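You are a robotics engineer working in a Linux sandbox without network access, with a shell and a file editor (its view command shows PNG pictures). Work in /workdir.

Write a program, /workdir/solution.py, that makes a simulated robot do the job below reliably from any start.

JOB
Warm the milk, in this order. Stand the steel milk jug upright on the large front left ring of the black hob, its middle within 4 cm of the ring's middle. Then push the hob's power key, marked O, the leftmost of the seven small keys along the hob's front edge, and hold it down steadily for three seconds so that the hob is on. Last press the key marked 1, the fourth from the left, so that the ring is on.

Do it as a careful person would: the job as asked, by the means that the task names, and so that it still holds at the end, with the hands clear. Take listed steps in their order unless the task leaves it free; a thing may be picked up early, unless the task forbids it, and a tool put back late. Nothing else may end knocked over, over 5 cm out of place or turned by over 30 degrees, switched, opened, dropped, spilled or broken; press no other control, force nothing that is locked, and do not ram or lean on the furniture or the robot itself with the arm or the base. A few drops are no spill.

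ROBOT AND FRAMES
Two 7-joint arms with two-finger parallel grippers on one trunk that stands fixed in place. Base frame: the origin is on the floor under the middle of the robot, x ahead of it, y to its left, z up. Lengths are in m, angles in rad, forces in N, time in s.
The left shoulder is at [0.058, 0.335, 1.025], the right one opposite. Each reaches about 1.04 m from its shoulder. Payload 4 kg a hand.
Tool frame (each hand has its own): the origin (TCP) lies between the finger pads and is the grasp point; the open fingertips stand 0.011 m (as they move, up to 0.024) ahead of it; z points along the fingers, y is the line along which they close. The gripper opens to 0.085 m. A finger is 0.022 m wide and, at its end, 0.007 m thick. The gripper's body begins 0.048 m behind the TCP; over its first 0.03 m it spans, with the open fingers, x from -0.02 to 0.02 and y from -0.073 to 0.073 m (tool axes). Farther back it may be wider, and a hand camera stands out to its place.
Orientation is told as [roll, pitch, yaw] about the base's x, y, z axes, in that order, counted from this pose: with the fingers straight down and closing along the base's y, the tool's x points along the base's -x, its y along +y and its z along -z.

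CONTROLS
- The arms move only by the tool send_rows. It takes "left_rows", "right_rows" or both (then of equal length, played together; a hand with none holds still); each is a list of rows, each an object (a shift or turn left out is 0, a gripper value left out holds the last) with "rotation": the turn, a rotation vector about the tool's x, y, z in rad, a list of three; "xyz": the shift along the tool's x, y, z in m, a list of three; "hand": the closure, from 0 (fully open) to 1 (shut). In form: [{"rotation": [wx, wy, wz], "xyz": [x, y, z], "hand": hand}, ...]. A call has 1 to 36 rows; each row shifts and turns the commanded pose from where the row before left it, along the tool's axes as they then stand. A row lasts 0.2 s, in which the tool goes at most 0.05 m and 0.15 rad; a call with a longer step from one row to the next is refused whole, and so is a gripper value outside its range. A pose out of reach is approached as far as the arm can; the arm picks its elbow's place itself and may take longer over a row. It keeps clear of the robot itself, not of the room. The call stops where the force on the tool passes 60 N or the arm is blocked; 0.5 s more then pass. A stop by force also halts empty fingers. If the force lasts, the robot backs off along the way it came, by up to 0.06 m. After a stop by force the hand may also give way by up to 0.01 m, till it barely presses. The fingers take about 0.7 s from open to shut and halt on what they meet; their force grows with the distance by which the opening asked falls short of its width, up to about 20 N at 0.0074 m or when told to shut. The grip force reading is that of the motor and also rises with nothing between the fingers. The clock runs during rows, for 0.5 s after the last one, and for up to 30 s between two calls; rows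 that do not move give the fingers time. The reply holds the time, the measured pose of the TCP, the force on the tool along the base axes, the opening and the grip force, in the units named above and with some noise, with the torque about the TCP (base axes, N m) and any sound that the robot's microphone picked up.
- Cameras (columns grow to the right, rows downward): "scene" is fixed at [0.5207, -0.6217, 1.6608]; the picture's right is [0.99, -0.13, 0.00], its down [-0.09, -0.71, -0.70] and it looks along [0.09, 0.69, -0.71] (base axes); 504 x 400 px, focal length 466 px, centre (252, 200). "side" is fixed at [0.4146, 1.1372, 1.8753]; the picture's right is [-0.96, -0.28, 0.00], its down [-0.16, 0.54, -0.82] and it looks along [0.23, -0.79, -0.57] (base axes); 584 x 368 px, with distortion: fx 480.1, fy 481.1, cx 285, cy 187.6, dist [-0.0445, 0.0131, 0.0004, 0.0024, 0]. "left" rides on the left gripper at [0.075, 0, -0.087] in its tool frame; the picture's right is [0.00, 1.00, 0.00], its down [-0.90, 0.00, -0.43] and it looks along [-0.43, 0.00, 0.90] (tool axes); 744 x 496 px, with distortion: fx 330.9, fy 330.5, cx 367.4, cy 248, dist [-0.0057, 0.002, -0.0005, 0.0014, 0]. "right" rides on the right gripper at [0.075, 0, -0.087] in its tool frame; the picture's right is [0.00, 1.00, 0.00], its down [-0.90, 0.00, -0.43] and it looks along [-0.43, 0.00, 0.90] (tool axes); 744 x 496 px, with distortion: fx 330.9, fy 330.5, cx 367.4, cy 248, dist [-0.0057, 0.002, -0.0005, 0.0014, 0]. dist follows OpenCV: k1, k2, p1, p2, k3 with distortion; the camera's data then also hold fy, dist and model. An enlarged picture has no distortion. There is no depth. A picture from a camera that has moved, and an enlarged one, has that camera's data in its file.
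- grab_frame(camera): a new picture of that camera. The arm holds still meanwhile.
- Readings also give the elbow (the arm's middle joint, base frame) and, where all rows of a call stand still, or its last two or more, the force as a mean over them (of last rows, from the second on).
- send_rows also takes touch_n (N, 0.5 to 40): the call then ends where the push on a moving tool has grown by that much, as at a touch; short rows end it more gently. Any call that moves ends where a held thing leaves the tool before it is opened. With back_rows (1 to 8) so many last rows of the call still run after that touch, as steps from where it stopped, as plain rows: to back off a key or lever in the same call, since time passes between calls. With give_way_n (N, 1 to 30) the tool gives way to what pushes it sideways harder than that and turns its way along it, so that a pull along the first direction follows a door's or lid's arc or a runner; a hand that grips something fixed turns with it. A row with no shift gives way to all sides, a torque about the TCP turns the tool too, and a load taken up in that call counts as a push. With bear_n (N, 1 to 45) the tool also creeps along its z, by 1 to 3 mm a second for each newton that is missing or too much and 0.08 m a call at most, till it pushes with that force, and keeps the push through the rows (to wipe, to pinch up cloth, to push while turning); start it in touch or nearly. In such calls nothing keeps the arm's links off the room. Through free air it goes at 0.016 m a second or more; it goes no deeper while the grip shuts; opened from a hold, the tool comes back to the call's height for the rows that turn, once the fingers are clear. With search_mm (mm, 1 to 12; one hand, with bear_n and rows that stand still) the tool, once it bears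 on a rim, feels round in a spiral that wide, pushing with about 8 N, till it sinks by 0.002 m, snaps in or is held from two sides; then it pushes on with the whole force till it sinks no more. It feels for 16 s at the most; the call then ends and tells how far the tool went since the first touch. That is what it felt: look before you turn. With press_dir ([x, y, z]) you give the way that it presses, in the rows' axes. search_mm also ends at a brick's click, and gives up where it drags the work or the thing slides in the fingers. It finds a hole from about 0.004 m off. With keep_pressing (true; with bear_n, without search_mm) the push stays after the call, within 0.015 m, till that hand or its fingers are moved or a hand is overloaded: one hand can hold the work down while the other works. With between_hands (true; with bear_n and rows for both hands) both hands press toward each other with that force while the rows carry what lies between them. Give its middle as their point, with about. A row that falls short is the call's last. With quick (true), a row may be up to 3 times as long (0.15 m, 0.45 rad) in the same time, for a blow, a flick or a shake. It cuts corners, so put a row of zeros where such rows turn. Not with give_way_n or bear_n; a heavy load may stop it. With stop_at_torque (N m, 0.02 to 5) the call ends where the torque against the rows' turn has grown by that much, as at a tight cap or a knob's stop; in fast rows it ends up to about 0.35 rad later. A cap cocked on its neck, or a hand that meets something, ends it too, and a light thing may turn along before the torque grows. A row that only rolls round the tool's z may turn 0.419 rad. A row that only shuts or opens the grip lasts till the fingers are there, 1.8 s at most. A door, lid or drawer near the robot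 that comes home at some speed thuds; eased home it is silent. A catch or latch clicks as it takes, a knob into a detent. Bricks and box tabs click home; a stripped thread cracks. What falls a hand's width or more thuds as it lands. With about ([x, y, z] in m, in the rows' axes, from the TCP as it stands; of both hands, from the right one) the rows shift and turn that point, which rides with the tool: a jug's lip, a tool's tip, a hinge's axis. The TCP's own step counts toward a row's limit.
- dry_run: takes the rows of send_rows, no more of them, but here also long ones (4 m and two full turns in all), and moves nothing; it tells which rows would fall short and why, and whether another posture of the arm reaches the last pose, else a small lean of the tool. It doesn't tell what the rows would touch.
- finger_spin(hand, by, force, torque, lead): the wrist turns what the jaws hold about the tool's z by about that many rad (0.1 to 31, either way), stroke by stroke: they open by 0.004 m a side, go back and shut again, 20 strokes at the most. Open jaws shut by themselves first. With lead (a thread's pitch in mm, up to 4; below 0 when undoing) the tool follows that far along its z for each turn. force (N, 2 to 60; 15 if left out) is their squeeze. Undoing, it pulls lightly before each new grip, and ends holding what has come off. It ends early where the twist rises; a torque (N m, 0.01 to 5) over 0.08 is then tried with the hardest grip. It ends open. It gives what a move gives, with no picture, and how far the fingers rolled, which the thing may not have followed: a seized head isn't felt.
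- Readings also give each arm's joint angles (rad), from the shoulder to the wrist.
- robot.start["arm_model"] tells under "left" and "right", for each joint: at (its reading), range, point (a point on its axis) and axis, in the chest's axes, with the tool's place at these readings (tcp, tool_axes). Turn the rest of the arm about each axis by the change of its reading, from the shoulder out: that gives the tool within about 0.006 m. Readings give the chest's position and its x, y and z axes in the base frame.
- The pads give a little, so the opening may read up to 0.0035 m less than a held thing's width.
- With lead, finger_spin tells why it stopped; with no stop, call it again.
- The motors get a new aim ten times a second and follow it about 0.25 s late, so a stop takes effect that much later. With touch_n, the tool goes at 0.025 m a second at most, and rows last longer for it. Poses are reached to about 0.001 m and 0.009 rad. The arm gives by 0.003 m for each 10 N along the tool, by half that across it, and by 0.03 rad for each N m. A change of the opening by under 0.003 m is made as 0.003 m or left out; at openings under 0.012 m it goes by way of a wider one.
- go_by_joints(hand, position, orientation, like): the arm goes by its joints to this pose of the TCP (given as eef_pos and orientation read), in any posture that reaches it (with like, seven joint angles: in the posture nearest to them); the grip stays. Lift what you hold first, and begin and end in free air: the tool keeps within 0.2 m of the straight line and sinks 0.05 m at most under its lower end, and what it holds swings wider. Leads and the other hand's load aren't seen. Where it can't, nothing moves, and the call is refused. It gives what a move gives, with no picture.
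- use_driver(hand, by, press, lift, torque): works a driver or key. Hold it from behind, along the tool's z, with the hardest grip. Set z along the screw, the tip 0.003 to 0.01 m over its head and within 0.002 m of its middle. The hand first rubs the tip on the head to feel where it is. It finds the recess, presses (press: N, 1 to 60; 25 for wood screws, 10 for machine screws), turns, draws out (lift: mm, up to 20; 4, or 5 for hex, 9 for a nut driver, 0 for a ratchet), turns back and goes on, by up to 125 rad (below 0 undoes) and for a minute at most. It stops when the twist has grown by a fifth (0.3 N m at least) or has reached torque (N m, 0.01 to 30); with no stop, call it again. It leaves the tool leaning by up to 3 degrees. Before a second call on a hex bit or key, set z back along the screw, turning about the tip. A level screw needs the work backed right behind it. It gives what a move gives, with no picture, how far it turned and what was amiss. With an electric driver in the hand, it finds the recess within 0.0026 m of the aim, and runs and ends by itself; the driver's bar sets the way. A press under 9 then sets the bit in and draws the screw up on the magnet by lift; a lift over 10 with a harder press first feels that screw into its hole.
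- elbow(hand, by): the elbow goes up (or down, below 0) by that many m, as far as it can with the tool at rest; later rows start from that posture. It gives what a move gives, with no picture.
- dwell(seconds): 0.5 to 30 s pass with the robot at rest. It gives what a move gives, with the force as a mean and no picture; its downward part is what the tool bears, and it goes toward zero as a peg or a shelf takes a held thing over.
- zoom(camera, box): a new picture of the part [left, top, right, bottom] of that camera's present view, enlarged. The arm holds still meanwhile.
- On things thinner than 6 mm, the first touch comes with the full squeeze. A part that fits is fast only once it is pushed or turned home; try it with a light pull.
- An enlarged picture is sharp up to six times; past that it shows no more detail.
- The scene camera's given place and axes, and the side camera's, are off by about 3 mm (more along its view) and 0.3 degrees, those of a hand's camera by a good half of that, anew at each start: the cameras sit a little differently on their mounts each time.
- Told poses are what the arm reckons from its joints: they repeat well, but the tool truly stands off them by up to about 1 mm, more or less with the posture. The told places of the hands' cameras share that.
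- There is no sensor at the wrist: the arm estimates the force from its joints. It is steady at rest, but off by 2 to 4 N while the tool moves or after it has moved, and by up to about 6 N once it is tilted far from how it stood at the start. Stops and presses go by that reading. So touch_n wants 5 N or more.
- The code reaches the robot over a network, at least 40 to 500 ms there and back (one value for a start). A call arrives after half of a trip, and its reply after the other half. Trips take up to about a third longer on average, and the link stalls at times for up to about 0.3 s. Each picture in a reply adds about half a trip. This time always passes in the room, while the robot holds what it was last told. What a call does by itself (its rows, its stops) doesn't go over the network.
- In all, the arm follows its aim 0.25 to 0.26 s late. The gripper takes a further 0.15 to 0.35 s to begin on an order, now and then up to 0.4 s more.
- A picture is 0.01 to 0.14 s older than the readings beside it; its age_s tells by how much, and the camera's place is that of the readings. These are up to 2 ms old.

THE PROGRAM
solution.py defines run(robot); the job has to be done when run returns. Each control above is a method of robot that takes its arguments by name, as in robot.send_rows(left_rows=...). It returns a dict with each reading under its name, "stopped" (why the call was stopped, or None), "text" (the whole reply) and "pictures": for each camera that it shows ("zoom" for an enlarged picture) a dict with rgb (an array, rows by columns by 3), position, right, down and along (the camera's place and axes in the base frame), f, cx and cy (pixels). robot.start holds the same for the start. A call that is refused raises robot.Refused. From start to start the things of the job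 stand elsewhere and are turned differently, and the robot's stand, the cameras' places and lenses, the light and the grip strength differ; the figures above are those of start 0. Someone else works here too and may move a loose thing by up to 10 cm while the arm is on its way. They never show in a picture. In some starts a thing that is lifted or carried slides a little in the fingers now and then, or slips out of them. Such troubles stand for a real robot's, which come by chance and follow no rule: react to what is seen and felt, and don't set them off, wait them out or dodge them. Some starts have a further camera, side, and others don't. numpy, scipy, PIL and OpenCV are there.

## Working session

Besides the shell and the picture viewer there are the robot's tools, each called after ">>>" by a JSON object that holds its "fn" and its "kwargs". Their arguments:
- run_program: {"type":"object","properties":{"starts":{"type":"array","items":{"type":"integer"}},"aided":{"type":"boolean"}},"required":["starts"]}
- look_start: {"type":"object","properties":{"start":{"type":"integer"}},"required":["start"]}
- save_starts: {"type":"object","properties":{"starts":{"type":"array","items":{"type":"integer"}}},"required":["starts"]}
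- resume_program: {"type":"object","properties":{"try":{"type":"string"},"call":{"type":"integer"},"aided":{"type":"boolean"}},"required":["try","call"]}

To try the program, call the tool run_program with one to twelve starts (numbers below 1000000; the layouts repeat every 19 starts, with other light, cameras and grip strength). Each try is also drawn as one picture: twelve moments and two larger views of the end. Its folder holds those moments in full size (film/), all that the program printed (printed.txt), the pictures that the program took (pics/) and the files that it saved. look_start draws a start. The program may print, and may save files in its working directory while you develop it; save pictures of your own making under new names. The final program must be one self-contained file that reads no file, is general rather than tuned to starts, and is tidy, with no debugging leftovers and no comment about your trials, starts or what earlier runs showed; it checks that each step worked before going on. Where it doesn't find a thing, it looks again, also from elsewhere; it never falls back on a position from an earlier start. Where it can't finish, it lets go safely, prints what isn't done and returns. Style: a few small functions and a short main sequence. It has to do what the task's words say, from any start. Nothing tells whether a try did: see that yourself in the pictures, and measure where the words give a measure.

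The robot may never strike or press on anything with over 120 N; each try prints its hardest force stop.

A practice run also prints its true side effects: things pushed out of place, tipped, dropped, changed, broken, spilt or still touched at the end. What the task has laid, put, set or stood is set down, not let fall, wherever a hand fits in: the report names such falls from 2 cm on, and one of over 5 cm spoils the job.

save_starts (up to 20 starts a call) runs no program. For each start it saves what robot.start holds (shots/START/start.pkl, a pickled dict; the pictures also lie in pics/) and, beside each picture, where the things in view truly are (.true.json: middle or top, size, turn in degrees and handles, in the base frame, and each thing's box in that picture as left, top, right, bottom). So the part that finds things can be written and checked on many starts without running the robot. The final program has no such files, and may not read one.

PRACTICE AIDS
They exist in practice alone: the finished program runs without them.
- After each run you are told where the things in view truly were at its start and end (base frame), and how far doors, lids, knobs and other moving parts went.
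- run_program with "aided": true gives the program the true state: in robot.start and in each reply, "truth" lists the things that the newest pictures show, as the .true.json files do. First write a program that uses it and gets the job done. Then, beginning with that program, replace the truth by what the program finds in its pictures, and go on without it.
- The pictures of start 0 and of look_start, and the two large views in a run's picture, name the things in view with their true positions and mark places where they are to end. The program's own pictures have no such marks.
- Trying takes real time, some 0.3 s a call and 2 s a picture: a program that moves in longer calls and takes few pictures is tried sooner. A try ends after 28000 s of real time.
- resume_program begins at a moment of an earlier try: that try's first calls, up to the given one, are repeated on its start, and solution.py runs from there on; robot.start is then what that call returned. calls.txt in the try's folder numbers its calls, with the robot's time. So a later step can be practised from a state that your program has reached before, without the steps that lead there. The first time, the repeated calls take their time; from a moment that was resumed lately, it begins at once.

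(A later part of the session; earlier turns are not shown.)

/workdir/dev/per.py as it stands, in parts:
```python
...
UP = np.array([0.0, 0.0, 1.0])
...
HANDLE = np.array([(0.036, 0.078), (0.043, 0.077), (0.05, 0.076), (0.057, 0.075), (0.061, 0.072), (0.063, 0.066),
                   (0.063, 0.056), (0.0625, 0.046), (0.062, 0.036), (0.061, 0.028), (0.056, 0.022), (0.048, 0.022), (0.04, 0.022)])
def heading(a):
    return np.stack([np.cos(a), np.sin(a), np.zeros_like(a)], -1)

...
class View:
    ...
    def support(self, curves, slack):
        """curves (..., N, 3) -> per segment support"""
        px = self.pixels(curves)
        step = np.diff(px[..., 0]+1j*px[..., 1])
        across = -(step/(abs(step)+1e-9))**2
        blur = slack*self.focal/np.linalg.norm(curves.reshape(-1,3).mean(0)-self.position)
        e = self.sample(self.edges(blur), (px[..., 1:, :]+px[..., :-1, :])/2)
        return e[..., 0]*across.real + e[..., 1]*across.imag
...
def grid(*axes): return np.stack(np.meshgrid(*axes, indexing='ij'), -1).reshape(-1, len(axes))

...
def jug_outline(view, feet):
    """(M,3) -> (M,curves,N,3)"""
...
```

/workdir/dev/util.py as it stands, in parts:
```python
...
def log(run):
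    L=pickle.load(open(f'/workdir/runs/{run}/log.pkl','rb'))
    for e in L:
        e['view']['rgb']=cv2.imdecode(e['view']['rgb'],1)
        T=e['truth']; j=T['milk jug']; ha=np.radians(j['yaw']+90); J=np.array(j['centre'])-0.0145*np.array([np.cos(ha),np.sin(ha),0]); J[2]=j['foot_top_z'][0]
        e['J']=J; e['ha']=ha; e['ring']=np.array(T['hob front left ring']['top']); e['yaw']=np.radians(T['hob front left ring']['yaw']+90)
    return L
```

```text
truly, at the end (base frame, m): milk jug middle [0.852, -0.061, 0.93], turned -56.0 degrees; hob front left ring top [0.84, -0.069, 0.886], turned -90.0 degrees; hob power key middle [0.679, -0.086, 0.886], slid to -0.0 (shut 0.0, open 0.002); hob one zone key middle [0.679, -0.226, 0.886], slid to -0.0 (shut 0.0, open 0.002); hob four zone key middle [0.679, -0.346, 0.886], slid to -0.0 (shut 0.0, open 0.002); hob three zone key middle [0.679, -0.306, 0.886], slid to -0.0 (shut 0.0, open 0.002); hob two zone key middle [0.679, -0.266, 0.886], slid to -0.0 (shut 0.0, open 0.002); dishwasher tablet middle [0.7, 0.236, 0.891], turned 175.0 degrees; dishwasher tablet middle [0.7, 0.19, 0.891], turned 179.0 degrees; tablet dish middle [0.7, 0.19, 0.887], turned 180.0 degrees; hob plus key middle [0.679, -0.166, 0.886], slid to -0.0 (shut 0.0, open 0.002); oven temperature dial middle [0.571, -0.386, 0.776], turned to -0.0 degrees (shut 0.0, open 260.0); dishwasher tablet middle [0.7, 0.144, 0.891], turned -177.0 degrees; hob minus key middle [0.679, -0.126, 0.886], slid to -0.0 (shut 0.0, open 0.002); espresso machine steam wand middle [0.895, 0.6, 1.186], slid to 0.075 (shut 0.0, open 0.075)
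truly, parts that move: hob power key slides from 0 (shut) to 2 (open) mm: -0 at the start, -0 to 1.4 on the way, -0 at the end; hob one zone key slides from 0 (shut) to 2 (open) mm: -0 at the start, -0 to 1.4 on the way, -0 at the end; hob two zone key slides from 0 (shut) to 2 (open) mm: -0 at the start, -0 to -0 on the way, -0 at the end; hob plus key slides from 0 (shut) to 2 (open) mm: -0 at the start, -0 to -0 on the way, -0 at the end; hob three zone key slides from 0 (shut) to 2 (open) mm: -0 at the start, -0 to -0 on the way, -0 at the end; hob minus key slides from 0 (shut) to 2 (open) mm: -0 at the start, -0 to -0 on the way, -0 at the end; hob four zone key slides from 0 (shut) to 2 (open) mm: -0 at the start, -0 to -0 on the way, -0 at the end; oven temperature dial turns from 0 (shut) to 260 (open) degrees: -0 at the start, -0 to -0 on the way, -0 at the end
plan left [42. 55. 40.] 0.06 room 0.0087 [0.627 0.631]
plan left [42. 55. 40.] 0.06 room 0.0087 [0.627 0.631]
   OFF 0.0092 0.007
@@ key True [-5.3, -0.2, 11.5] [-0.     -0.0001  0.0002]
   OFF 0.0098 0.008
@@ key True [-5.4, -1.0, 12.9] [ 0.0007 -0.0004  0.0003]
   OFF 0.0096 0.007

start 7: the program ran to its end; ended at 113 s after 61 calls; force stops 0; side effects: none; picture: runs/007_start7/film.png
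truly, at the start (base frame, m): milk jug middle [0.712, 0.334, 0.924], turned 68.0 degrees; hob front left ring top [0.84, -0.069, 0.886], turned -90.0 degrees; hob power key middle [0.679, -0.086, 0.886], slid to -0.0 (shut 0.0, open 0.002); hob one zone key middle [0.679, -0.226, 0.886], slid to -0.0 (shut 0.0, open 0.002); hob plus key middle [0.679, -0.166, 0.886], slid to -0.0 (shut 0.0, open 0.002); hob two zone key middle [0.679, -0.266, 0.886], slid to -0.0 (shut 0.0, open 0.002); hob minus key middle [0.679, -0.126, 0.886], slid to -0.0 (shut 0.0, open 0.002); hob three zone key middle [0.679, -0.306, 0.886], slid to -0.0 (shut 0.0, open 0.002); hob four zone key middle [0.679, -0.346, 0.886], slid to -0.0 (shut 0.0, open 0.002); oven mode dial middle [0.572, -0.046, 0.776], turned to -0.0 degrees (shut 0.0, open 270.0); oven temperature dial middle [0.571, -0.386, 0.776], turned to -0.0 degrees (shut 0.0, open 260.0)
truly, at the end (base frame, m): milk jug middle [0.83, -0.059, 0.93], turned 42.0 degrees; hob front left ring top [0.84, -0.069, 0.886], turned -90.0 degrees; hob power key middle [0.679, -0.086, 0.886], slid to -0.0 (shut 0.0, open 0.002); hob one zone key middle [0.679, -0.226, 0.886], slid to -0.0 (shut 0.0, open 0.002); hob four zone key middle [0.679, -0.346, 0.886], slid to -0.0 (shut 0.0, open 0.002); hob three zone key middle [0.679, -0.306, 0.886], slid to -0.0 (shut 0.0, open 0.002); hob two zone key middle [0.679, -0.266, 0.886], slid to -0.0 (shut 0.0, open 0.002); dishwasher tablet middle [0.7, 0.236, 0.891], turned 175.0 degrees; dishwasher tablet middle [0.7, 0.19, 0.891], turned 179.0 degrees; tablet dish middle [0.7, 0.19, 0.887], turned 180.0 degrees; hob plus key middle [0.679, -0.166, 0.886], slid to -0.0 (shut 0.0, open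 0.002); oven temperature dial middle [0.571, -0.386, 0.776], turned to -0.0 degrees (shut 0.0, open 260.0); dishwasher tablet middle [0.7, 0.144, 0.891], turned -177.0 degrees; hob minus key middle [0.679, -0.126, 0.886], slid to -0.0 (shut 0.0, open 0.002); espresso machine steam wand middle [0.895, 0.6, 1.186], slid to 0.075 (shut 0.0, open 0.075)
truly, parts that move: hob power key slides from 0 (shut) to 2 (open) mm: -0 at the start, -0 to 1.3 on the way, -0 at the end; hob one zone key slides from 0 (shut) to 2 (open) mm: -0 at the start, -0 to 1.3 on the way, -0 at the end; hob plus key slides from 0 (shut) to 2 (open) mm: -0 at the start, -0 to -0 on the way, -0 at the end; hob two zone key slides from 0 (shut) to 2 (open) mm: -0 at the start, -0 to -0 on the way, -0 at the end; hob minus key slides from 0 (shut) to 2 (open) mm: -0 at the start, -0 to -0 on the way, -0 at the end; hob three zone key slides from 0 (shut) to 2 (open) mm: -0 at the start, -0 to -0 on the way, -0 at the end; hob four zone key slides from 0 (shut) to 2 (open) mm: -0 at the start, -0 to -0 on the way, -0 at the end; oven mode dial turns from 0 (shut) to 270 (open) degrees: -0 at the start, -0 to -0 on the way, -0 at the end
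plan left [-1. 40.  0.] 0.064 room 0.0102 [0.492 0.698]
plan left [-1. 40.  0.] 0.064 room 0.0102 [0.492 0.698]
   OFF 0.0105 0.001
@@ key True [-3.2, -0.1, 11.5] [-0.     -0.0011 -0.0007]
   OFF 0.0096 0.007
@@ key True [-4.5, 1.4, 12.0] [ 0.0001 -0.0005 -0.0006]
   OFF 0.0092 0.01

start 8: the program ran to its end; ended at 94 s after 55 calls; force stops 0; side effects: none; picture: runs/007_start8/film.png
truly, at the start (base frame, m): milk jug middle [0.818, 0.217, 0.924], turned -121.0 degrees; hob front left ring top [0.84, -0.068, 0.886], turned -90.0 degrees; hob power key middle [0.679, -0.086, 0.886], slid to -0.0 (shut 0.0, open 0.002); hob one zone key middle [0.679, -0.226, 0.886], slid to -0.0 (shut 0.0, open 0.002); hob two zone key middle [0.679, -0.266, 0.886], slid to -0.0 (shut 0.0, open 0.002); hob three zone key middle [0.679, -0.306, 0.886], slid to -0.0 (shut 0.0, open 0.002); hob plus key middle [0.679, -0.166, 0.886], slid to -0.0 (shut 0.0, open 0.002); hob four zone key middle [0.679, -0.346, 0.886], slid to -0.0 (shut 0.0, open 0.002); hob minus key middle [0.679, -0.126, 0.886], slid to -0.0 (shut 0.0, open 0.002)
truly, at the end (base frame, m): milk jug middle [0.851, -0.079, 0.93], turned -138.0 degrees; hob front left ring top [0.84, -0.068, 0.886], turned -90.0 degrees; hob power key middle [0.679, -0.086, 0.886], slid to -0.0 (shut 0.0, open 0.002); hob one zone key middle [0.679, -0.226, 0.886], slid to -0.0 (shut 0.0, open 0.002); hob four zone key middle [0.679, -0.346, 0.886], slid to -0.0 (shut 0.0, open 0.002); hob three zone key middle [0.679, -0.306, 0.886], slid to -0.0 (shut 0.0, open 0.002); hob two zone key middle [0.679, -0.266, 0.886], slid to -0.0 (shut 0.0, open 0.002); dishwasher tablet middle [0.7, 0.236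, 0.891], turned 175.0 degrees; dishwasher tablet middle [0.7, 0.19, 0.891], turned 179.0 degrees; tablet dish middle [0.7, 0.19, 0.887], turned -180.0 degrees; oven temperature dial middle [0.572, -0.386, 0.776], turned to -0.0 degrees (shut 0.0, open 260.0); hob plus key middle [0.679, -0.166, 0.886], slid to -0.0 (shut 0.0, open 0.002); dishwasher tablet middle [0.7, 0.144, 0.891], turned -177.0 degrees; hob minus key middle [0.679, -0.126, 0.886], slid to -0.0 (shut 0.0, open 0.002); espresso machine steam wand middle [0.895, 0.6, 1.186], slid to 0.075 (shut 0.0, open 0.075)
truly, parts that move: hob power key slides from 0 (shut) to 2 (open) mm: -0 at the start, -0 to 1.3 on the way, -0 at the end; hob one zone key slides from 0 (shut) to 2 (open) mm: -0 at the start, -0 to 1.3 on the way, -0 at the end; hob two zone key slides from 0 (shut) to 2 (open) mm: -0 at the start, -0 to -0 on the way, -0 at the end; hob three zone key slides from 0 (shut) to 2 (open) mm: -0 at the start, -0 to -0 on the way, -0 at the end; hob plus key slides from 0 (shut) to 2 (open) mm: -0 at the start, -0 to -0 on the way, -0 at the end; hob four zone key slides from 0 (shut) to 2 (open) mm: -0 at the start, -0 to -0 on the way, -0 at the end; hob minus key slides from 0 (shut) to 2 (open) mm: -0 at the start, -0 to -0 on the way, -0 at the end; dishwasher program dial turns from 0 (shut) to 240 (open) degrees: 0 at the start, 0 to 0 on the way, 0 at the end
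plan left [-8. 55.  0.] 0.064 room 0.011 [0.509 0.632]
plan left [-8. 55.  0.] 0.064 room 0.011 [0.509 0.632]
@@ slide 2 37.5 [ 0.  1. -4.] 0 -0.0009
@@ slide 3 39.6 [ 0. -0. -4.] 0 -0.0009
@@ slide 5 44.2 [-0.  1. -4.] 0 -0.0009
   OFF 0.0133 0.008
@@ key True [-5.8, -2.1, 13.7] [ 0.0004 -0.0009 -0.0002]
   OFF 0.011 0.007
@@ key True [-6.6, -1.0, 14.9] [ 0.0009 -0.0004 -0.0001]
   OFF 0.0104 0.015

start 10: the program ran to its end; ended at 88 s after 63 calls; force stops 0; side effects: none; picture: runs/007_start10/film.png
truly, at the start (base frame, m): milk jug middle [0.721, 0.394, 0.924], turned -24.0 degrees; hob front left ring top [0.84, -0.069, 0.886], turned -90.0 degrees; hob power key middle [0.679, -0.086, 0.886], slid to -0.0 (shut 0.0, open 0.002); hob one zone key middle [0.679, -0.226, 0.886], slid to -0.0 (shut 0.0, open 0.002); dishwasher tablet middle [0.7, 0.144, 0.891], turned -177.0 degrees; dishwasher tablet middle [0.7, 0.19, 0.891], turned 179.0 degrees; tablet dish middle [0.7, 0.19, 0.887], turned 180.0 degrees; dishwasher tablet middle [0.7, 0.236, 0.891], turned 175.0 degrees; dishwasher start button middle [0.607, 0.147, 0.755], slid to -0.0 (shut 0.0, open 0.002); oven mode dial middle [0.572, -0.046, 0.776], turned to -0.0 degrees (shut 0.0, open 270.0); hob minus key middle [0.679, -0.126, 0.886], slid to -0.0 (shut 0.0, open 0.002)
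truly, at the end (base frame, m): milk jug middle [0.852, -0.061, 0.93], turned -58.0 degrees; hob front left ring top [0.84, -0.069, 0.886], turned -90.0 degrees; hob power key middle [0.679, -0.086, 0.886], slid to -0.0 (shut 0.0, open 0.002); hob one zone key middle [0.679, -0.226, 0.886], slid to -0.0 (shut 0.0, open 0.002); hob four zone key middle [0.679, -0.346, 0.886], slid to -0.0 (shut 0.0, open 0.002); hob three zone key middle [0.679, -0.306, 0.886], slid to -0.0 (shut 0.0, open 0.002); hob two zone key middle [0.679, -0.266, 0.886], slid to -0.0 (shut 0.0, open 0.002); dishwasher tablet middle [0.7, 0.236, 0.891], turned 175.0 degrees; dishwasher tablet middle [0.7, 0.19, 0.891], turned 179.0 degrees; tablet dish middle [0.7, 0.19, 0.887], turned 180.0 degrees; hob plus key middle [0.679, -0.166, 0.886], slid to -0.0 (shut 0.0, open 0.002); oven temperature dial middle [0.571, -0.386, 0.776], turned to -0.0 degrees (shut 0.0, open 260.0); dishwasher tablet middle [0.7, 0.144, 0.891], turned -177.0 degrees; hob minus key middle [0.679, -0.126, 0.886], slid to -0.0 (shut 0.0, open 0.002); espresso machine steam wand middle [0.895, 0.6, 1.186], slid to 0.075 (shut 0.0, open 0.075)
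truly, parts that move: hob power key slides from 0 (shut) to 2 (open) mm: -0 at the start, -0 to 1.3 on the way, -0 at the end; hob one zone key slides from 0 (shut) to 2 (open) mm: -0 at the start, -0 to 1.4 on the way, -0 at the end; dishwasher start button slides from 0 (shut) to 2 (open) mm: -0 at the start, -0 to -0 on the way, -0 at the end; oven mode dial turns from 0 (shut) to 270 (open) degrees: -0 at the start, -0 to -0 on the way, -0 at the end; hob minus key slides from 0 (shut) to 2 (open) mm: -0 at the start, -0 to -0 on the way, -0 at the end; dishwasher program dial turns from 0 (shut) to 240 (open) degrees: 0 at the start, 0 to 0 on the way, 0 at the end; espresso machine steam wand slides from 0 (shut) to 75 (open) mm: 75 at the start, 75 to 75 on the way, 75 at the end; dishwasher power button slides from 0 (shut) to 2 (open) mm: -0 at the start, -0 to -0 on the way, -0 at the end
plan left [ 4. 55.  0.] 0.06 room 0.0087 [0.411 0.63 ]
plan left [ 4. 55.  0.] 0.06 room 0.0087 [0.411 0.63 ]
   OFF 0.0112 0.009
@@ key True [-5.1, -3.3, 13.0] [ 0.0004 -0.0008  0.0009]
   OFF 0.0133 0.013
@@ key True [-6.0, -0.5, 14.2] [ 0.0001 -0.0002  0.0006]
   OFF 0.0122 0.005

start 12: the program ran to its end; ended at 87 s after 55 calls; force stops 0; side effects: none; picture: runs/007_start12/film.png
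truly, at the start (base frame, m): milk jug middle [0.842, 0.214, 0.924], turned 132.0 degrees; hob front left ring top [0.84, -0.068, 0.886], turned -90.0 degrees; hob power key middle [0.679, -0.086, 0.886], slid to -0.0 (shut 0.0, open 0.002); hob one zone key middle [0.679, -0.226, 0.886], slid to -0.0 (shut 0.0, open 0.002); hob plus key middle [0.679, -0.166, 0.886], slid to -0.0 (shut 0.0, open 0.002); hob minus key middle [0.679, -0.126, 0.886], slid to -0.0 (shut 0.0, open 0.002); hob two zone key middle [0.679, -0.266, 0.886], slid to -0.0 (shut 0.0, open 0.002); hob three zone key middle [0.679, -0.306, 0.886], slid to -0.0 (shut 0.0, open 0.002); hob four zone key middle [0.679, -0.346, 0.886], slid to -0.0 (shut 0.0, open 0.002); oven mode dial middle [0.572, -0.046, 0.776], turned to -0.0 degrees (shut 0.0, open 270.0); oven temperature dial middle [0.572, -0.386, 0.776], turned to -0.0 degrees (shut 0.0, open 260.0)
truly, at the end (base frame, m): milk jug middle [0.826, -0.067, 0.93], turned 82.0 degrees; hob front left ring top [0.84, -0.068, 0.886], turned -90.0 degrees; hob power key middle [0.679, -0.086, 0.886], slid to -0.0 (shut 0.0, open 0.002); hob one zone key middle [0.679, -0.226, 0.886], slid to -0.0 (shut 0.0, open 0.002); hob four zone key middle [0.679, -0.346, 0.886], slid to -0.0 (shut 0.0, open 0.002); hob three zone key middle [0.679, -0.306, 0.886], slid to -0.0 (shut 0.0, open 0.002); hob two zone key middle [0.679, -0.266, 0.886], slid to -0.0 (shut 0.0, open 0.002); dishwasher tablet middle [0.7, 0.236, 0.891], turned 175.0 degrees; dishwasher tablet middle [0.7, 0.19, 0.891], turned 179.0 degrees; tablet dish middle [0.7, 0.19, 0.887], turned -180.0 degrees; hob plus key middle [0.679, -0.166, 0.886], slid to -0.0 (shut 0.0,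 open 0.002); oven temperature dial middle [0.572, -0.386, 0.776], turned to -0.0 degrees (shut 0.0, open 260.0); dishwasher tablet middle [0.7, 0.144, 0.891], turned -177.0 degrees; hob minus key middle [0.679, -0.126, 0.886], slid to -0.0 (shut 0.0, open 0.002); espresso machine steam wand middle [0.895, 0.6, 1.186], slid to 0.075 (shut 0.0, open 0.075)
truly, parts that move: hob power key slides from 0 (shut) to 2 (open) mm: -0 at the start, -0 to 1.4 on the way, -0 at the end; hob one zone key slides from 0 (shut) to 2 (open) mm: -0 at the start, -0 to 1.3 on the way, -0 at the end; hob plus key slides from 0 (shut) to 2 (open) mm: -0 at the start, -0 to -0 on the way, -0 at the end; hob minus key slides from 0 (shut) to 2 (open) mm: -0 at the start, -0 to -0 on the way, -0 at the end; hob two zone key slides from 0 (shut) to 2 (open) mm: -0 at the start, -0 to -0 on the way, -0 at the end; hob three zone key slides from 0 (shut) to 2 (open) mm: -0 at the start, -0 to -0 on the way, -0 at the end; hob four zone key slides from 0 (shut) to 2 (open) mm: -0 at the start, -0 to -0 on the way, -0 at the end; oven mode dial turns from 0 (shut) to 270 (open) degrees: -0 at the start, -0 to -0 on the way, -0 at the end
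plan left [20. 40. 28.] 0.064 room 0.0097 [0.652 0.698]
plan left [20. 40. 28.] 0.064 room 0.0097 [0.652 0.698]
   OFF 0.0144 0.003
@@ key True [-1.7, -2.7, 12.5] [ 0.0002 -0.0007  0.    ]
   OFF 0.0111 0.007
@@ key True [-4.5, -1.2, 14.0] [ 0.0002 -0.0011  0.    ]
   OFF 0.0105 0.007

start 13: the program ran to its end; ended at 88 s after 63 calls; force stops 0; side effects: none; picture: runs/007_start13/film.png
truly, at the start (base frame, m): milk jug middle [0.742, 0.398, 0.924], turned 125.0 degrees; hob front left ring top [0.84, -0.069, 0.886], turned -90.0 degrees; hob power key middle [0.679, -0.086, 0.886], slid to -0.0 (shut 0.0, open 0.002); hob one zone key middle [0.679, -0.226, 0.886], slid to -0.0 (shut 0.0, open 0.002)
truly, at the end (base frame, m): milk jug middle [0.826, -0.068, 0.93], turned 84.0 degrees; hob front left ring top [0.84, -0.069, 0.886], turned -90.0 degrees; hob power key middle [0.679, -0.086, 0.886], slid to -0.0 (shut 0.0, open 0.002); hob one zone key middle [0.679, -0.226, 0.886], slid to -0.0 (shut 0.0, open 0.002); hob four zone key middle [0.679, -0.346, 0.886], slid to -0.0 (shut 0.0, open 0.002); hob three zone key middle [0.679, -0.306, 0.886], slid to -0.0 (shut 0.0, open 0.002); hob two zone key middle [0.679, -0.266, 0.886], slid to -0.0 (shut 0.0, open 0.002); dishwasher tablet middle [0.7, 0.236, 0.891], turned 175.0 degrees; dishwasher tablet middle [0.7, 0.19, 0.891], turned 179.0 degrees; tablet dish middle [0.7, 0.19, 0.887], turned 180.0 degrees; hob plus key middle [0.679, -0.166, 0.886], slid to -0.0 (shut 0.0, open 0.002); oven temperature dial middle [0.571, -0.386, 0.776], turned to -0.0 degrees (shut 0.0, open 260.0); dishwasher tablet middle [0.7, 0.144, 0.891], turned -177.0 degrees; hob minus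 key middle [0.679, -0.126, 0.886], slid to -0.0 (shut 0.0, open 0.002); espresso machine steam wand middle [0.895, 0.6, 1.186], slid to 0.075 (shut 0.0, open 0.075)
truly, parts that move: hob power key slides from 0 (shut) to 2 (open) mm: -0 at the start, -0 to 1.3 on the way, -0 at the end; hob one zone key slides from 0 (shut) to 2 (open) mm: -0 at the start, -0 to 1.4 on the way, -0 at the end; dishwasher program dial turns from 0 (shut) to 240 (open) degrees: 0 at the start, 0 to 0 on the way, 0 at the end; espresso machine steam wand slides from 0 (shut) to 75 (open) mm: 75 at the start, 75 to 75 on the way, 75 at the end; dishwasher power button slides from 0 (shut) to 2 (open) mm: -0 at the start, -0 to -0 on the way, -0 at the end; hob four zone key slides from 0 (shut) to 2 (open) mm: -0 at the start, -0 to -0 on the way, -0 at the end; hob three zone key slides from 0 (shut) to 2 (open) mm: -0 at the start, -0 to -0 on the way, -0 at the end; hob two zone key slides from 0 (shut) to 2 (open) mm: -0 at the start, -0 to -0 on the way, -0 at the end
plan left [14. 40.  8.] 0.064 room 0.0103 [0.525 0.698]
plan left [14. 40.  8.] 0.064 room 0.0103 [0.525 0.698]
   OFF 0.0102 0.002
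@@ key True [-4.5, -1.2, 13.6] [ 0.0003 -0.0007 -0.0005]
   OFF 0.0097 0.005
@@ key True [-4.4, 0.8, 13.0] [ 0.0003  0.     -0.0005]
   OFF 0.0101 0.007

start 15: the program ran to its end; ended at 165 s after 91 calls; force stops 0; side effects: none; picture: runs/007_start15/film.png
truly, at the start (base frame, m): milk jug middle [0.847, 0.23, 0.924], turned -157.0 degrees; hob front left ring top [0.84, -0.068, 0.886], turned -90.0 degrees; hob power key middle [0.679, -0.086, 0.886], slid to -0.0 (shut 0.0, open 0.002); hob one zone key middle [0.679, -0.226, 0.886], slid to -0.0 (shut 0.0, open 0.002); hob two zone key middle [0.679, -0.266, 0.886], slid to -0.0 (shut 0.0, open 0.002); hob three zone key middle [0.679, -0.306, 0.886], slid to -0.0 (shut 0.0, open 0.002); hob plus key middle [0.679, -0.166, 0.886], slid to -0.0 (shut 0.0, open 0.002); hob four zone key middle [0.679, -0.346, 0.886], slid to -0.0 (shut 0.0, open 0.002); hob minus key middle [0.679, -0.126, 0.886], slid to -0.0 (shut 0.0, open 0.002); oven temperature dial middle [0.572, -0.386, 0.776], turned to -0.0 degrees (shut 0.0, open 260.0)
truly, at the end (base frame, m): milk jug middle [0.843, -0.082, 0.93], turned -169.0 degrees; hob front left ring top [0.84, -0.068, 0.886], turned -90.0 degrees; hob power key middle [0.679, -0.086, 0.886], slid to -0.0 (shut 0.0, open 0.002); hob one zone key middle [0.679, -0.226, 0.886], slid to -0.0 (shut 0.0, open 0.002); hob four zone key middle [0.679, -0.346, 0.886], slid to -0.0 (shut 0.0, open 0.002); hob three zone key middle [0.679, -0.306, 0.886], slid to -0.0 (shut 0.0, open 0.002); hob two zone key middle [0.679, -0.266, 0.886], slid to -0.0 (shut 0.0, open 0.002); dishwasher tablet middle [0.7, 0.236, 0.891], turned 175.0 degrees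; dishwasher tablet middle [0.7, 0.19, 0.891], turned 179.0 degrees; tablet dish middle [0.7, 0.19, 0.887], turned -180.0 degrees; hob plus key middle [0.679, -0.166, 0.886], slid to -0.0 (shut 0.0, open 0.002); oven temperature dial middle [0.572, -0.386, 0.776], turned to -0.0 degrees (shut 0.0, open 260.0); dishwasher tablet middle [0.7, 0.144, 0.891], turned -177.0 degrees; hob minus key middle [0.679, -0.126, 0.886], slid to -0.0 (shut 0.0, open 0.002); espresso machine steam wand middle [0.895, 0.6, 1.186], slid to 0.075 (shut 0.0, open 0.075)
truly, parts that move: hob power key slides from 0 (shut) to 2 (open) mm: -0 at the start, -0 to 1.4 on the way, -0 at the end; hob one zone key slides from 0 (shut) to 2 (open) mm: -0 at the start, -0 to 1.4 on the way, -0 at the end; hob two zone key slides from 0 (shut) to 2 (open) mm: -0 at the start, -0 to -0 on the way, -0 at the end; hob three zone key slides from 0 (shut) to 2 (open) mm: -0 at the start, -0 to -0 on the way, -0 at the end; hob plus key slides from 0 (shut) to 2 (open) mm: -0 at the start, -0 to -0 on the way, -0 at the end; hob four zone key slides from 0 (shut) to 2 (open) mm: -0 at the start, -0 to -0 on the way, -0 at the end; hob minus key slides from 0 (shut) to 2 (open) mm: -0 at the start, -0 to -0 on the way, -0 at the end; oven temperature dial turns from 0 (shut) to 260 (open) degrees: -0 at the start, -0 to -0 on the way, -0 at the end
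plan left [-7. 55.  0.] 0.06 room 0.0087 [0.541 0.632]
plan left [-7. 55.  0.] 0.06 room 0.0087 [0.541 0.632]
@@ slide 1 39.7 [-13.   2. -20.] 0 -0.0056
   OFF 0.0263 0.006
plan left [-10.  55.   0.] 0.064 room 0.011 [0.509 0.632]
plan left [-10.  55.   0.] 0.064 room 0.011 [0.509 0.632]
@@ slide 0 66.8 [ -8.   1. -20.] 0 -0.0083
   OFF 0.0264 0.007
plan left [-10.  55.   0.] 0.064 room 0.011 [0.5   0.632]
plan left [-10.  55.   0.] 0.064 room 0.011 [0.5   0.632]
   OFF 0.0101 0.006
@@ key True [-6.8, -2.1, 12.6] [-0.0001 -0.0004 -0.0003]
   OFF 0.0106 0.006
@@ key True [-7.7, -1.4, 13.9] [ 0.0003  0.0007 -0.0002]
   OFF 0.0118 0.011

start 16: the program ran to its end; ended at 105 s after 80 calls; force stops 0; side effects: none; picture: runs/007_start16/film.png
truly, at the start (base frame, m): milk jug middle [0.8, 0.414, 0.924], turned 111.0 degrees; hob front left ring top [0.84, -0.068, 0.886], turned -90.0 degrees; hob power key middle [0.679, -0.086, 0.886], slid to -0.0 (shut 0.0, open 0.002); hob one zone key middle [0.679, -0.226, 0.886], slid to -0.0 (shut 0.0, open 0.002); hob plus key middle [0.679, -0.166, 0.886], slid to -0.0 (shut 0.0, open 0.002); hob two zone key middle [0.679, -0.266, 0.886], slid to -0.0 (shut 0.0, open 0.002); hob minus key middle [0.679, -0.126, 0.886], slid to -0.0 (shut 0.0, open 0.002); hob three zone key middle [0.679, -0.306, 0.886], slid to -0.0 (shut 0.0, open 0.002); hob four zone key middle [0.679, -0.346, 0.886], slid to -0.0 (shut 0.0, open 0.002); oven mode dial middle [0.572, -0.046, 0.776], turned to -0.0 degrees (shut 0.0, open 270.0); oven temperature dial middle [0.572, -0.386, 0.776], turned to -0.0 degrees (shut 0.0, open 260.0); dishwasher tablet middle [0.7, 0.144, 0.891], turned -177.0 degrees; dishwasher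 tablet middle [0.7, 0.19, 0.891], turned 179.0 degrees; tablet dish middle [0.7, 0.19, 0.887], turned -180.0 degrees
truly, at the end (base frame, m): milk jug middle [0.826, -0.065, 0.93], turned 80.0 degrees; hob front left ring top [0.84, -0.068, 0.886], turned -90.0 degrees; hob power key middle [0.679, -0.086, 0.886], slid to -0.0 (shut 0.0, open 0.002); hob one zone key middle [0.679, -0.226, 0.886], slid to -0.0 (shut 0.0, open 0.002); hob four zone key middle [0.679, -0.346, 0.886], slid to -0.0 (shut 0.0, open 0.002); hob three zone key middle [0.679, -0.306, 0.886], slid to -0.0 (shut 0.0, open 0.002); hob two zone key middle [0.679, -0.266, 0.886], slid to -0.0 (shut 0.0, open 0.002); dishwasher tablet middle [0.7, 0.236, 0.891], turned 175.0 degrees; dishwasher tablet middle [0.7, 0.19, 0.891], turned 179.0 degrees; tablet dish middle [0.7, 0.19, 0.887], turned -180.0 degrees; hob plus key middle [0.679, -0.166, 0.886], slid to -0.0 (shut 0.0, open 0.002); oven temperature dial middle [0.572, -0.386, 0.776], turned to -0.0 degrees (shut 0.0, open 260.0); dishwasher tablet middle [0.7, 0.144, 0.891], turned -177.0 degrees; hob minus key middle [0.679, -0.126, 0.886], slid to -0.0 (shut 0.0, open 0.002); espresso machine steam wand middle [0.895, 0.6, 1.186], slid to 0.075 (shut 0.0, open 0.075)
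truly, parts that move: hob power key slides from 0 (shut) to 2 (open) mm: -0 at the start, -0 to 1.4 on the way, -0 at the end; hob one zone key slides from 0 (shut) to 2 (open) mm: -0 at the start, -0 to 1.4 on the way, -0 at the end; hob plus key slides from 0 (shut) to 2 (open) mm: -0 at the start, -0 to -0 on the way, -0 at the end; hob two zone key slides from 0 (shut) to 2 (open) mm: -0 at the start, -0 to -0 on the way, -0 at the end; hob minus key slides from 0 (shut) to 2 (open) mm: -0 at the start, -0 to -0 on the way, -0 at the end; hob three zone key slides from 0 (shut) to 2 (open) mm: -0 at the start, -0 to -0 on the way, -0 at the end; hob four zone key slides from 0 (shut) to 2 (open) mm: -0 at the start, -0 to -0 on the way, -0 at the end; oven mode dial turns from 0 (shut) to 270 (open) degrees: -0 at the start, -0 to -0 on the way, -0 at the end
plan left [ 6. 40.  0.] 0.064 room 0.0102 [0.576 0.693]
plan left [ 6. 40.  0.] 0.064 room 0.0102 [0.576 0.693]
@@ slide 3 34.1 [ 1. -0. -5.] 3 -0.0009
@@ slide 4 36.2 [ 2.  1. -7.] 1 -0.0017
@@ slide 5 38.3 [ 2.  2. -6.] 1 -0.0017
@@ slide 6 39.8 [ 2. -1. -7.] 1 -0.0017
@@ slide 7 41.3 [ 1.  1. -8.] 1 -0.0017
   OFF 0.0166 0.01
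plan left [-20.  40.   0.] 0.064 room 0.0102 [0.642 0.693]
plan left [-20.  40.   0.] 0.064 room 0.0102 [0.642 0.693]
   OFF 0.011 0.002
@@ key True [-4.4, -3.4, 11.9] [ 0.0004 -0.0007 -0.0007]
   OFF 0.0075 0.009
@@ key True [-3.3, -1.6, 12.0] [-0.      0.     -0.0007]
   OFF 0.0063 0.004

start 17: the program ran to its end; ended at 101 s after 59 calls; force stops 0; side effects: none; picture: runs/007_start17/film.png
truly, at the start (base frame, m): milk jug middle [0.874, 0.358, 0.924], turned -81.0 degrees; hob front left ring top [0.89, -0.068, 0.886], turned -90.0 degrees; hob power key middle [0.729, -0.086, 0.886], slid to -0.0 (shut 0.0, open 0.002); hob one zone key middle [0.729, -0.226, 0.886], slid to -0.0 (shut 0.0, open 0.002); hob plus key middle [0.729, -0.166, 0.886], slid to -0.0 (shut 0.0, open 0.002); hob minus key middle [0.729, -0.126, 0.886], slid to -0.0 (shut 0.0, open 0.002); hob two zone key middle [0.729, -0.266, 0.886], slid to -0.0 (shut 0.0, open 0.002); hob three zone key middle [0.729, -0.306, 0.886], slid to -0.0 (shut 0.0, open 0.002); hob four zone key middle [0.729, -0.346, 0.886], slid to -0.0 (shut 0.0, open 0.002); oven mode dial middle [0.622, -0.046, 0.776], turned to -0.0 degrees (shut 0.0, open 270.0); oven temperature dial middle [0.622, -0.386, 0.776], turned to -0.0 degrees (shut 0.0, open 260.0)
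truly, at the end (base frame, m): milk jug middle [0.904, -0.073, 0.93], turned -104.0 degrees; hob front left ring top [0.89, -0.068, 0.886], turned -90.0 degrees; hob power key middle [0.729, -0.086, 0.886], slid to -0.0 (shut 0.0, open 0.002); hob one zone key middle [0.729, -0.226, 0.886], slid to -0.0 (shut 0.0, open 0.002); hob four zone key middle [0.729, -0.346, 0.886], slid to -0.0 (shut 0.0, open 0.002); hob three zone key middle [0.729, -0.306, 0.886], slid to -0.0 (shut 0.0, open 0.002); hob two zone key middle [0.729, -0.266, 0.886], slid to -0.0 (shut 0.0, open 0.002); dishwasher tablet middle [0.75, 0.236, 0.891], turned 175.0 degrees; oven temperature dial middle [0.622, -0.386, 0.776], turned to -0.0 degrees (shut 0.0, open 260.0); dishwasher tablet middle [0.75, 0.19, 0.891], turned 179.0 degrees; tablet dish middle [0.75, 0.19, 0.887], turned -180.0 degrees; hob plus key middle [0.729, -0.166, 0.886], slid to -0.0 (shut 0.0, open 0.002); dishwasher tablet middle [0.75, 0.144, 0.891], turned -177.0 degrees; hob minus key middle [0.729, -0.126, 0.886], slid to -0.0 (shut 0.0, open 0.002)
truly, parts that move: hob power key slides from 0 (shut) to 2 (open) mm: -0 at the start, -0 to 1.4 on the way, -0 at the end; hob one zone key slides from 0 (shut) to 2 (open) mm: -0 at the start, -0 to 1.4 on the way, -0 at the end; hob plus key slides from 0 (shut) to 2 (open) mm: -0 at the start, -0 to -0 on the way, -0 at the end; hob minus key slides from 0 (shut) to 2 (open) mm: -0 at the start, -0 to -0 on the way, -0 at the end; hob two zone key slides from 0 (shut) to 2 (open) mm: -0 at the start, -0 to -0 on the way, -0 at the end; hob three zone key slides from 0 (shut) to 2 (open) mm: -0 at the start, -0 to -0 on the way, -0 at the end; hob four zone key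 slides from 0 (shut) to 2 (open) mm: -0 at the start, -0 to -0 on the way, -0 at the end; oven mode dial turns from 0 (shut) to 270 (open) degrees: -0 at the start, -0 to -0 on the way, -0 at the end
plan left [ 2. 55.  0.] 0.064 room 0.011 [0.55  0.672]
plan left [ 2. 55.  0.] 0.064 room 0.011 [0.55  0.672]
@@ slide 3 40.2 [ 1. -1. -4.] 2 -0.0015
@@ slide 4 43.0 [ 1. -1. -4.] 2 -0.0015
@@ slide 5 45.1 [ 1. -0. -4.] 2 -0.0015
@@ slide 6 47.2 [ 2. -0. -5.] 2 -0.0015
@@ slide 8 52.8 [ 1. -1. -5.] 2 -0.0015
   OFF 0.0135 0.007
@@ key True [-3.9, -2.2, 11.3] [ 0.0009 -0.0001 -0.0007]
   OFF 0.013 0.013
@@ key True [-6.4, -0.6, 13.2] [ 0.0008 -0.0005 -0.0007]
   OFF 0.01 0.01
```

```bash
cd /workdir/dev; cat > t5.py <<'E'
from util import *
from per import *
import per,os,time
np.set_printoptions(suppress=True,linewidth=200)
runs=sorted(r for r in os.listdir('../runs') if r[:3] in('006','007'))
W=np.array([1,1,1,1,.5,.5])/5
def jscore(v,feet,slack): return v.support(jug_outline(v,feet),slack).mean(2)@W
def handle_curves(v,foot,angles):
    line=foot+HANDLE[None,:,:1]*heading(angles)[:,None]+HANDLE[None,:,1:]*UP
    side=np.cross(np.gradient(line,axis=1),line-v.position); side*=0.004/np.linalg.norm(side,axis=-1,keepdims=True)
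    return np.stack([line+side,line-side],1)
if __name__=='__main__':
  for run in runs:
    L=log(run); out=[]
    for e in L:
        if e['label'] not in('overview','hover','at','placed','check'): continue
        v=View(e['view']); J=e['J']
        feet=J+grid(np.arange(-0.15,0.15,0.003),np.arange(-0.15,0.15,0.003),[0.0])+[0.001,0.0013,0]
        s=jscore(v,feet,0.0015); far=s[np.linalg.norm(feet-J,axis=1)>0.025].max()
        f=feet[s.argmax()]
        feet=f+grid(np.arange(-0.004,0.004,0.0005),np.arange(-0.004,0.004,0.0005),[0.0]); s2=jscore(v,feet,0.0005); f=feet[s2.argmax()]
        A=np.radians(np.arange(0,360,3.)); hs=v.support(handle_curves(v,f,A),0.0005).mean((1,2)); k=hs.argmax()
        da=np.degrees((A-e['ha']+np.pi)%(2*np.pi)-np.pi)
        cam=np.degrees((e['ha']-np.arctan2(*(v.position-J)[1::-1])+np.pi)%(2*np.pi)-np.pi)
        print(run[4:],e['label'][:5].ljust(5),((f-J)[:2]*1000).round(1),f'{s.max():.2f}/{far:.2f} h: rel {cam:.0f} err {da[k]:.0f} {hs[k]:.2f}/{hs[abs(da)>25].max():.2f}','!!!' if abs(da[k])>10 else '')
E
python t5.py
```

```text
start11 overv [-3.5 -0.2] 0.74/0.31 h: rel 47 err 1 0.54/0.05 
start11 hover [-0.5  0.3] 0.62/0.28 h: rel 22 err -2 0.48/0.08 
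start11 hover [-0.5  0.8] 0.35/0.26 h: rel 19 err 1 0.67/0.04 
start11 at    [-0.5  0.3] 0.44/0.20 h: rel -147 err 178 0.03/0.03 !!!
start11 place [0.5 0.8] 0.73/0.37 h: rel 21 err 0 0.53/0.06 
start11 overv [-2.5  0.8] 0.75/0.47 h: rel 36 err 0 0.51/0.08 
start11 hover [-1.  -0.2] 0.70/0.35 h: rel 19 err 0 0.54/0.02 
start11 hover [-1.   0.3] 0.45/0.38 h: rel 20 err 0 0.66/0.10 
start11 at    [-0.5  0.3] 0.46/0.26 h: rel -99 err -159 0.02/0.02 !!!
start11 place [0.5 1.3] 0.70/0.33 h: rel 20 err -1 0.57/0.09 
start11 overv [-2.5  2.8] 0.71/0.44 h: rel 27 err -1 0.58/0.34 
start11 hover [0.  1.3] 0.68/0.34 h: rel 18 err -1 0.46/0.13 
start11 hover [-2.   2.3] 0.42/0.38 h: rel 18 err 2 0.69/0.40 
start11 at    [0.  0.8] 0.47/0.29 h: rel -92 err 122 0.24/0.24 !!!
start11 place [0.  0.3] 0.71/0.29 h: rel 18 err -2 0.59/0.34 
start11 check [-1.   0.3] 0.74/0.46 h: rel 19 err -2 0.70/0.10 
start14 overv [2.  0.8] 0.72/0.42 h: rel 13 err 0 0.63/0.09 
start14 hover [2.  1.3] 0.64/0.39 h: rel 13 err 0 0.58/0.09 
start14 hover [ 9.5 -2.7] 0.44/0.36 h: rel 15 err 0 0.35/0.07 
start14 at    [-1.   0.8] 0.40/0.30 h: rel 55 err 111 0.16/0.16 !!!
start14 place [2.5 1.3] 0.71/0.34 h: rel 14 err -4 0.55/0.16 
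start14 check [3.  1.3] 0.69/0.40 h: rel 14 err -1 0.56/0.11 
start3 overv [-0.5 -2.7] 0.76/0.48 h: rel -71 err -5 0.87/0.12 
start3 hover [ 1.5 -3.2] 0.85/0.35 h: rel -119 err -2 0.69/0.06 
start3 hover [ 1.  -3.2] 0.79/0.36 h: rel -118 err -2 0.28/0.05 
start3 at    [ 0.5 -3.2] 0.39/0.36 h: rel -118 err -2 0.29/0.13 
start3 place [-1.5 -1.7] 0.78/0.29 h: rel -119 err 0 0.42/0.10 
start3 check [-1.  -1.2] 0.81/0.44 h: rel -119 err -3 0.39/0.13 
start9 overv [-3.  -2.2] 0.80/0.34 h: rel -110 err -1 0.78/0.13 
start9 hover [-1.  -2.2] 0.82/0.33 h: rel -117 err -1 0.71/0.09 
start9 hover [-0.5 -1.7] 0.68/0.40 h: rel -118 err -1 0.56/0.05 
start9 at    [ 7.  -5.2] 0.52/0.37 h: rel -119 err 5 0.22/0.15 
start9 place [-0.5 -1.7] 0.74/0.27 h: rel -119 err 1 0.41/0.13 
start9 check [-2.  -1.7] 0.76/0.39 h: rel -119 err 1 0.48/0.11 
start1 overv [-2.   3.8] 0.83/0.42 h: rel 118 err 1 0.75/0.07 
start1 hover [-0.5  3.3] 0.82/0.37 h: rel 117 err 1 0.73/0.09 
start1 hover [0.  2.8] 0.70/0.38 h: rel 118 err 1 0.50/0.06 
start1 at    [  97.5 -127.2] 0.45/0.45 h: rel 118 err -17 0.22/0.17 !!!
start1 place [0.  2.8] 0.81/0.29 h: rel 120 err 0 0.54/0.09 
start1 overv [-1.5  4.3] 0.77/0.41 h: rel 122 err 3 0.49/0.09 
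start1 hover [0.  2.8] 0.78/0.35 h: rel 126 err -54 0.41/0.41 !!!
start1 hover [1.  2.8] 0.72/0.40 h: rel 126 err 0 0.18/0.13 
start1 at    [7.5 2.8] 0.57/0.47 h: rel 127 err -6 0.27/0.11 
start1 place [0.5 2.3] 0.77/0.30 h: rel 125 err 1 0.31/0.09 
start1 check [0.  3.3] 0.77/0.42 h: rel 125 err 1 0.38/0.09 
start10 overv [-0.5 -2.2] 0.80/0.35 h: rel -118 err 0 0.63/0.09 
start10 hover [-0.5 -1.7] 0.79/0.30 h: rel -119 err 0 0.57/0.06 
start10 hover [ 1.  -1.2] 0.68/0.26 h: rel -118 err 0 0.51/0.01 
start10 at    [-1.  -0.7] 0.40/0.36 h: rel -118 err -3 0.32/0.07 
start10 place [-0.5 -0.7] 0.81/0.32 h: rel -120 err -2 0.44/0.08 
start10 check [-1.5 -0.7] 0.78/0.39 h: rel -121 err -2 0.45/0.08 
start12 overv [-3.  -1.7] 0.75/0.34 h: rel 50 err 0 0.62/0.11 
start12 hover [-1.  -1.7] 0.72/0.25 h: rel 21 err 0 0.63/0.08 
start12 hover [-1.  -1.7] 0.45/0.30 h: rel 23 err 0 0.69/0.03 
start12 at    [-1.5 -2.2] 0.44/0.33 h: rel -10 err 0 0.19/0.05 
start12 place [-1.5 -0.2] 0.66/0.29 h: rel 19 err 2 0.58/0.14 
start12 check [-2.  -0.2] 0.74/0.43 h: rel 20 err -1 0.60/0.11 
start13 overv [ 0.  -1.7] 0.74/0.30 h: rel 29 err -2 0.61/0.12 
start13 hover [ 2.5 -0.7] 0.63/0.26 h: rel 21 err -2 0.53/0.04 
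start13 hover [9.  1.8] 0.41/0.25 h: rel 23 err -2 0.40/0.02 
start13 at    [ 2.5 -0.2] 0.45/0.18 h: rel -49 err 19 0.06/0.03 !!!
start13 place [ 1.  -1.2] 0.69/0.24 h: rel 22 err 0 0.63/0.10 
start13 check [-1.  -0.7] 0.73/0.44 h: rel 22 err 0 0.54/0.07 
start15 overv [-2.  -1.7] 0.78/0.48 h: rel 119 err 1 0.57/0.12 
start15 hover [-0.5 -2.2] 0.79/0.40 h: rel 119 err 1 0.56/0.12 
start15 hover [ 0.5 -2.2] 0.74/0.38 h: rel 119 err 1 0.40/0.07 
start15 at    [ 6.5 -1.2] 0.55/0.37 h: rel 121 err -5 0.25/0.11 
start15 place [-0.5 -2.2] 0.79/0.51 h: rel 140 err 2 0.18/0.09 
start15 overv [-1.5 -2.7] 0.81/0.40 h: rel 140 err -1 0.28/0.06 
start15 hover [ 0.  -2.7] 0.78/0.48 h: rel 139 err 2 0.16/0.07 
start15 hover [ 0.5 -2.7] 0.71/0.45 h: rel 139 err 2 0.12/0.04 
start15 at    [ 6.  -3.7] 0.54/0.39 h: rel 139 err -4 0.32/0.04 
start15 place [-0.5 -2.2] 0.79/0.34 h: rel 128 err -1 0.39/0.09 
start15 overv [-1.5 -2.7] 0.82/0.34 h: rel 128 err -1 0.54/0.06 
start15 hover [-1.  -2.7] 0.78/0.37 h: rel 128 err -1 0.38/0.05 
start15 hover [ 0.  -2.7] 0.69/0.47 h: rel 128 err -1 0.21/0.12 
start15 at    [ 6.5 -2.2] 0.55/0.40 h: rel 129 err -4 0.19/0.04 
start15 place [-1.  -2.7] 0.75/0.30 h: rel 128 err -2 0.21/0.08 
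start15 check [-1.5 -2.7] 0.76/0.39 h: rel 128 err 1 0.22/0.08 
start16 overv [-1.   0.3] 0.78/0.24 h: rel 15 err 0 0.63/0.10 
start16 hover [0.  0.3] 0.63/0.26 h: rel 14 err 0 0.56/0.08 
start16 hover [-1.5 -0.7] 0.43/0.30 h: rel 16 err 0 0.65/0.07 
start16 at    [ 0.  -0.2] 0.45/0.25 h: rel 17 err 18 -0.00/-0.01 !!!
start16 place [0.  1.3] 0.78/0.43 h: rel 17 err 0 0.55/0.15 
start16 overv [-1.   1.3] 0.71/0.47 h: rel 17 err 0 0.65/0.17 
start16 hover [0.  1.3] 0.76/0.41 h: rel 17 err -3 0.64/0.31 
start16 hover [-54.5  45.3] 0.40/0.40 h: rel 19 err 168 0.23/0.23 !!!
start16 at    [-0.5  2.3] 0.47/0.28 h: rel 41 err 147 0.26/0.26 !!!
start16 place [-0.5  1.3] 0.81/0.26 h: rel 18 err -2 0.55/0.18 
start16 check [-0.5  1.3] 0.78/0.43 h: rel 18 err 1 0.63/0.06 
start17 overv [-3.   2.3] 0.78/0.27 h: rel -172 err 0 0.13/0.10 
start17 hover [-1.5  2.3] 0.80/0.29 h: rel -173 err -96 0.13/0.13 !!!
start17 hover [-1.   2.8] 0.68/0.30 h: rel -172 err 0 0.22/0.11 
start17 at    [7.5 3.3] 0.37/0.29 h: rel -173 err 0 0.29/0.04 
start17 place [0.5 3.3] 0.82/0.32 h: rel -166 err -103 0.12/0.12 !!!
start17 check [-1.5  3.8] 0.69/0.35 h: rel -168 err 74 0.11/0.11 !!!
start4 overv [-2.5  0.8] 0.78/0.31 h: rel 22 err -1 0.62/0.10 
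start4 hover [-1.   0.8] 0.71/0.28 h: rel 18 err -1 0.67/0.05 
start4 hover [0.  0.3] 0.56/0.22 h: rel 19 err -1 0.49/0.06 
start4 at    [-1.5  1.3] 0.36/0.32 h: rel 19 err 17 0.12/0.02 !!!
start4 place [0.  0.3] 0.76/0.41 h: rel 17 err 0 0.75/0.11 
start4 check [-1.   0.8] 0.77/0.48 h: rel 17 err 0 0.73/0.09 
start5 overv [-1.5  1.3] 0.78/0.33 h: rel 8 err -1 0.49/0.11 
start5 hover [-0.5  1.3] 0.68/0.31 h: rel 8 err -1 0.59/0.06 
start5 hover [-1.   1.8] 0.62/0.33 h: rel 9 err 2 0.61/0.10 
start5 at    [0.5 1.3] 0.47/0.19 h: rel 162 err 2 0.10/0.05 
start5 place [-0.5  1.8] 0.74/0.32 h: rel 13 err 0 0.52/0.19 
start5 check [-1.5  2.3] 0.74/0.42 h: rel 12 err 0 0.70/0.09 
start6 overv [0.  0.3] 0.73/0.29 h: rel -79 err -1 0.83/0.09 
start6 hover [0.  0.3] 0.81/0.34 h: rel -119 err -1 0.69/0.04 
start6 hover [0.5 1.3] 0.79/0.33 h: rel -118 err -1 0.50/0.05 
start6 at    [8.  3.8] 0.54/0.35 h: rel -119 err 8 0.28/0.11 
start6 place [1.  0.3] 0.74/0.30 h: rel -119 err -1 0.56/0.12 
start6 check [0.  0.3] 0.69/0.35 h: rel -119 err -1 0.54/0.11 
start7 overv [0.  0.3] 0.79/0.40 h: rel -22 err 1 0.52/0.09 
start7 hover [0.5 0.8] 0.71/0.34 h: rel -22 err 1 0.52/0.09 
start7 hover [ -36.5 -103.7] 0.39/0.39 h: rel -23 err 94 0.25/0.25 !!!
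start7 at    [0.5 0.3] 0.52/0.26 h: rel -104 err 67 0.13/0.13 !!!
start7 place [0.5 0.3] 0.66/0.26 h: rel -20 err 0 0.51/0.18 
start7 check [0.5 0.8] 0.75/0.48 h: rel -20 err 0 0.68/0.09 
start8 overv [1.  0.8] 0.82/0.41 h: rel 157 err 115 0.12/0.12 !!!
start8 hover [-0.5 -0.2] 0.81/0.35 h: rel 158 err 124 0.10/0.10 !!!
start8 hover [-0.5  0.3] 0.73/0.39 h: rel 157 err 115 0.06/0.06 !!!
start8 at    [ 6.  -1.7] 0.42/0.32 h: rel 158 err -2 0.43/-0.00 
start8 place [ 1.5 -0.2] 0.81/0.33 h: rel 159 err 141 0.09/0.09 !!!
start8 check [ 2.  -1.2] 0.80/0.42 h: rel 159 err 60 0.11/0.11 !!!
```

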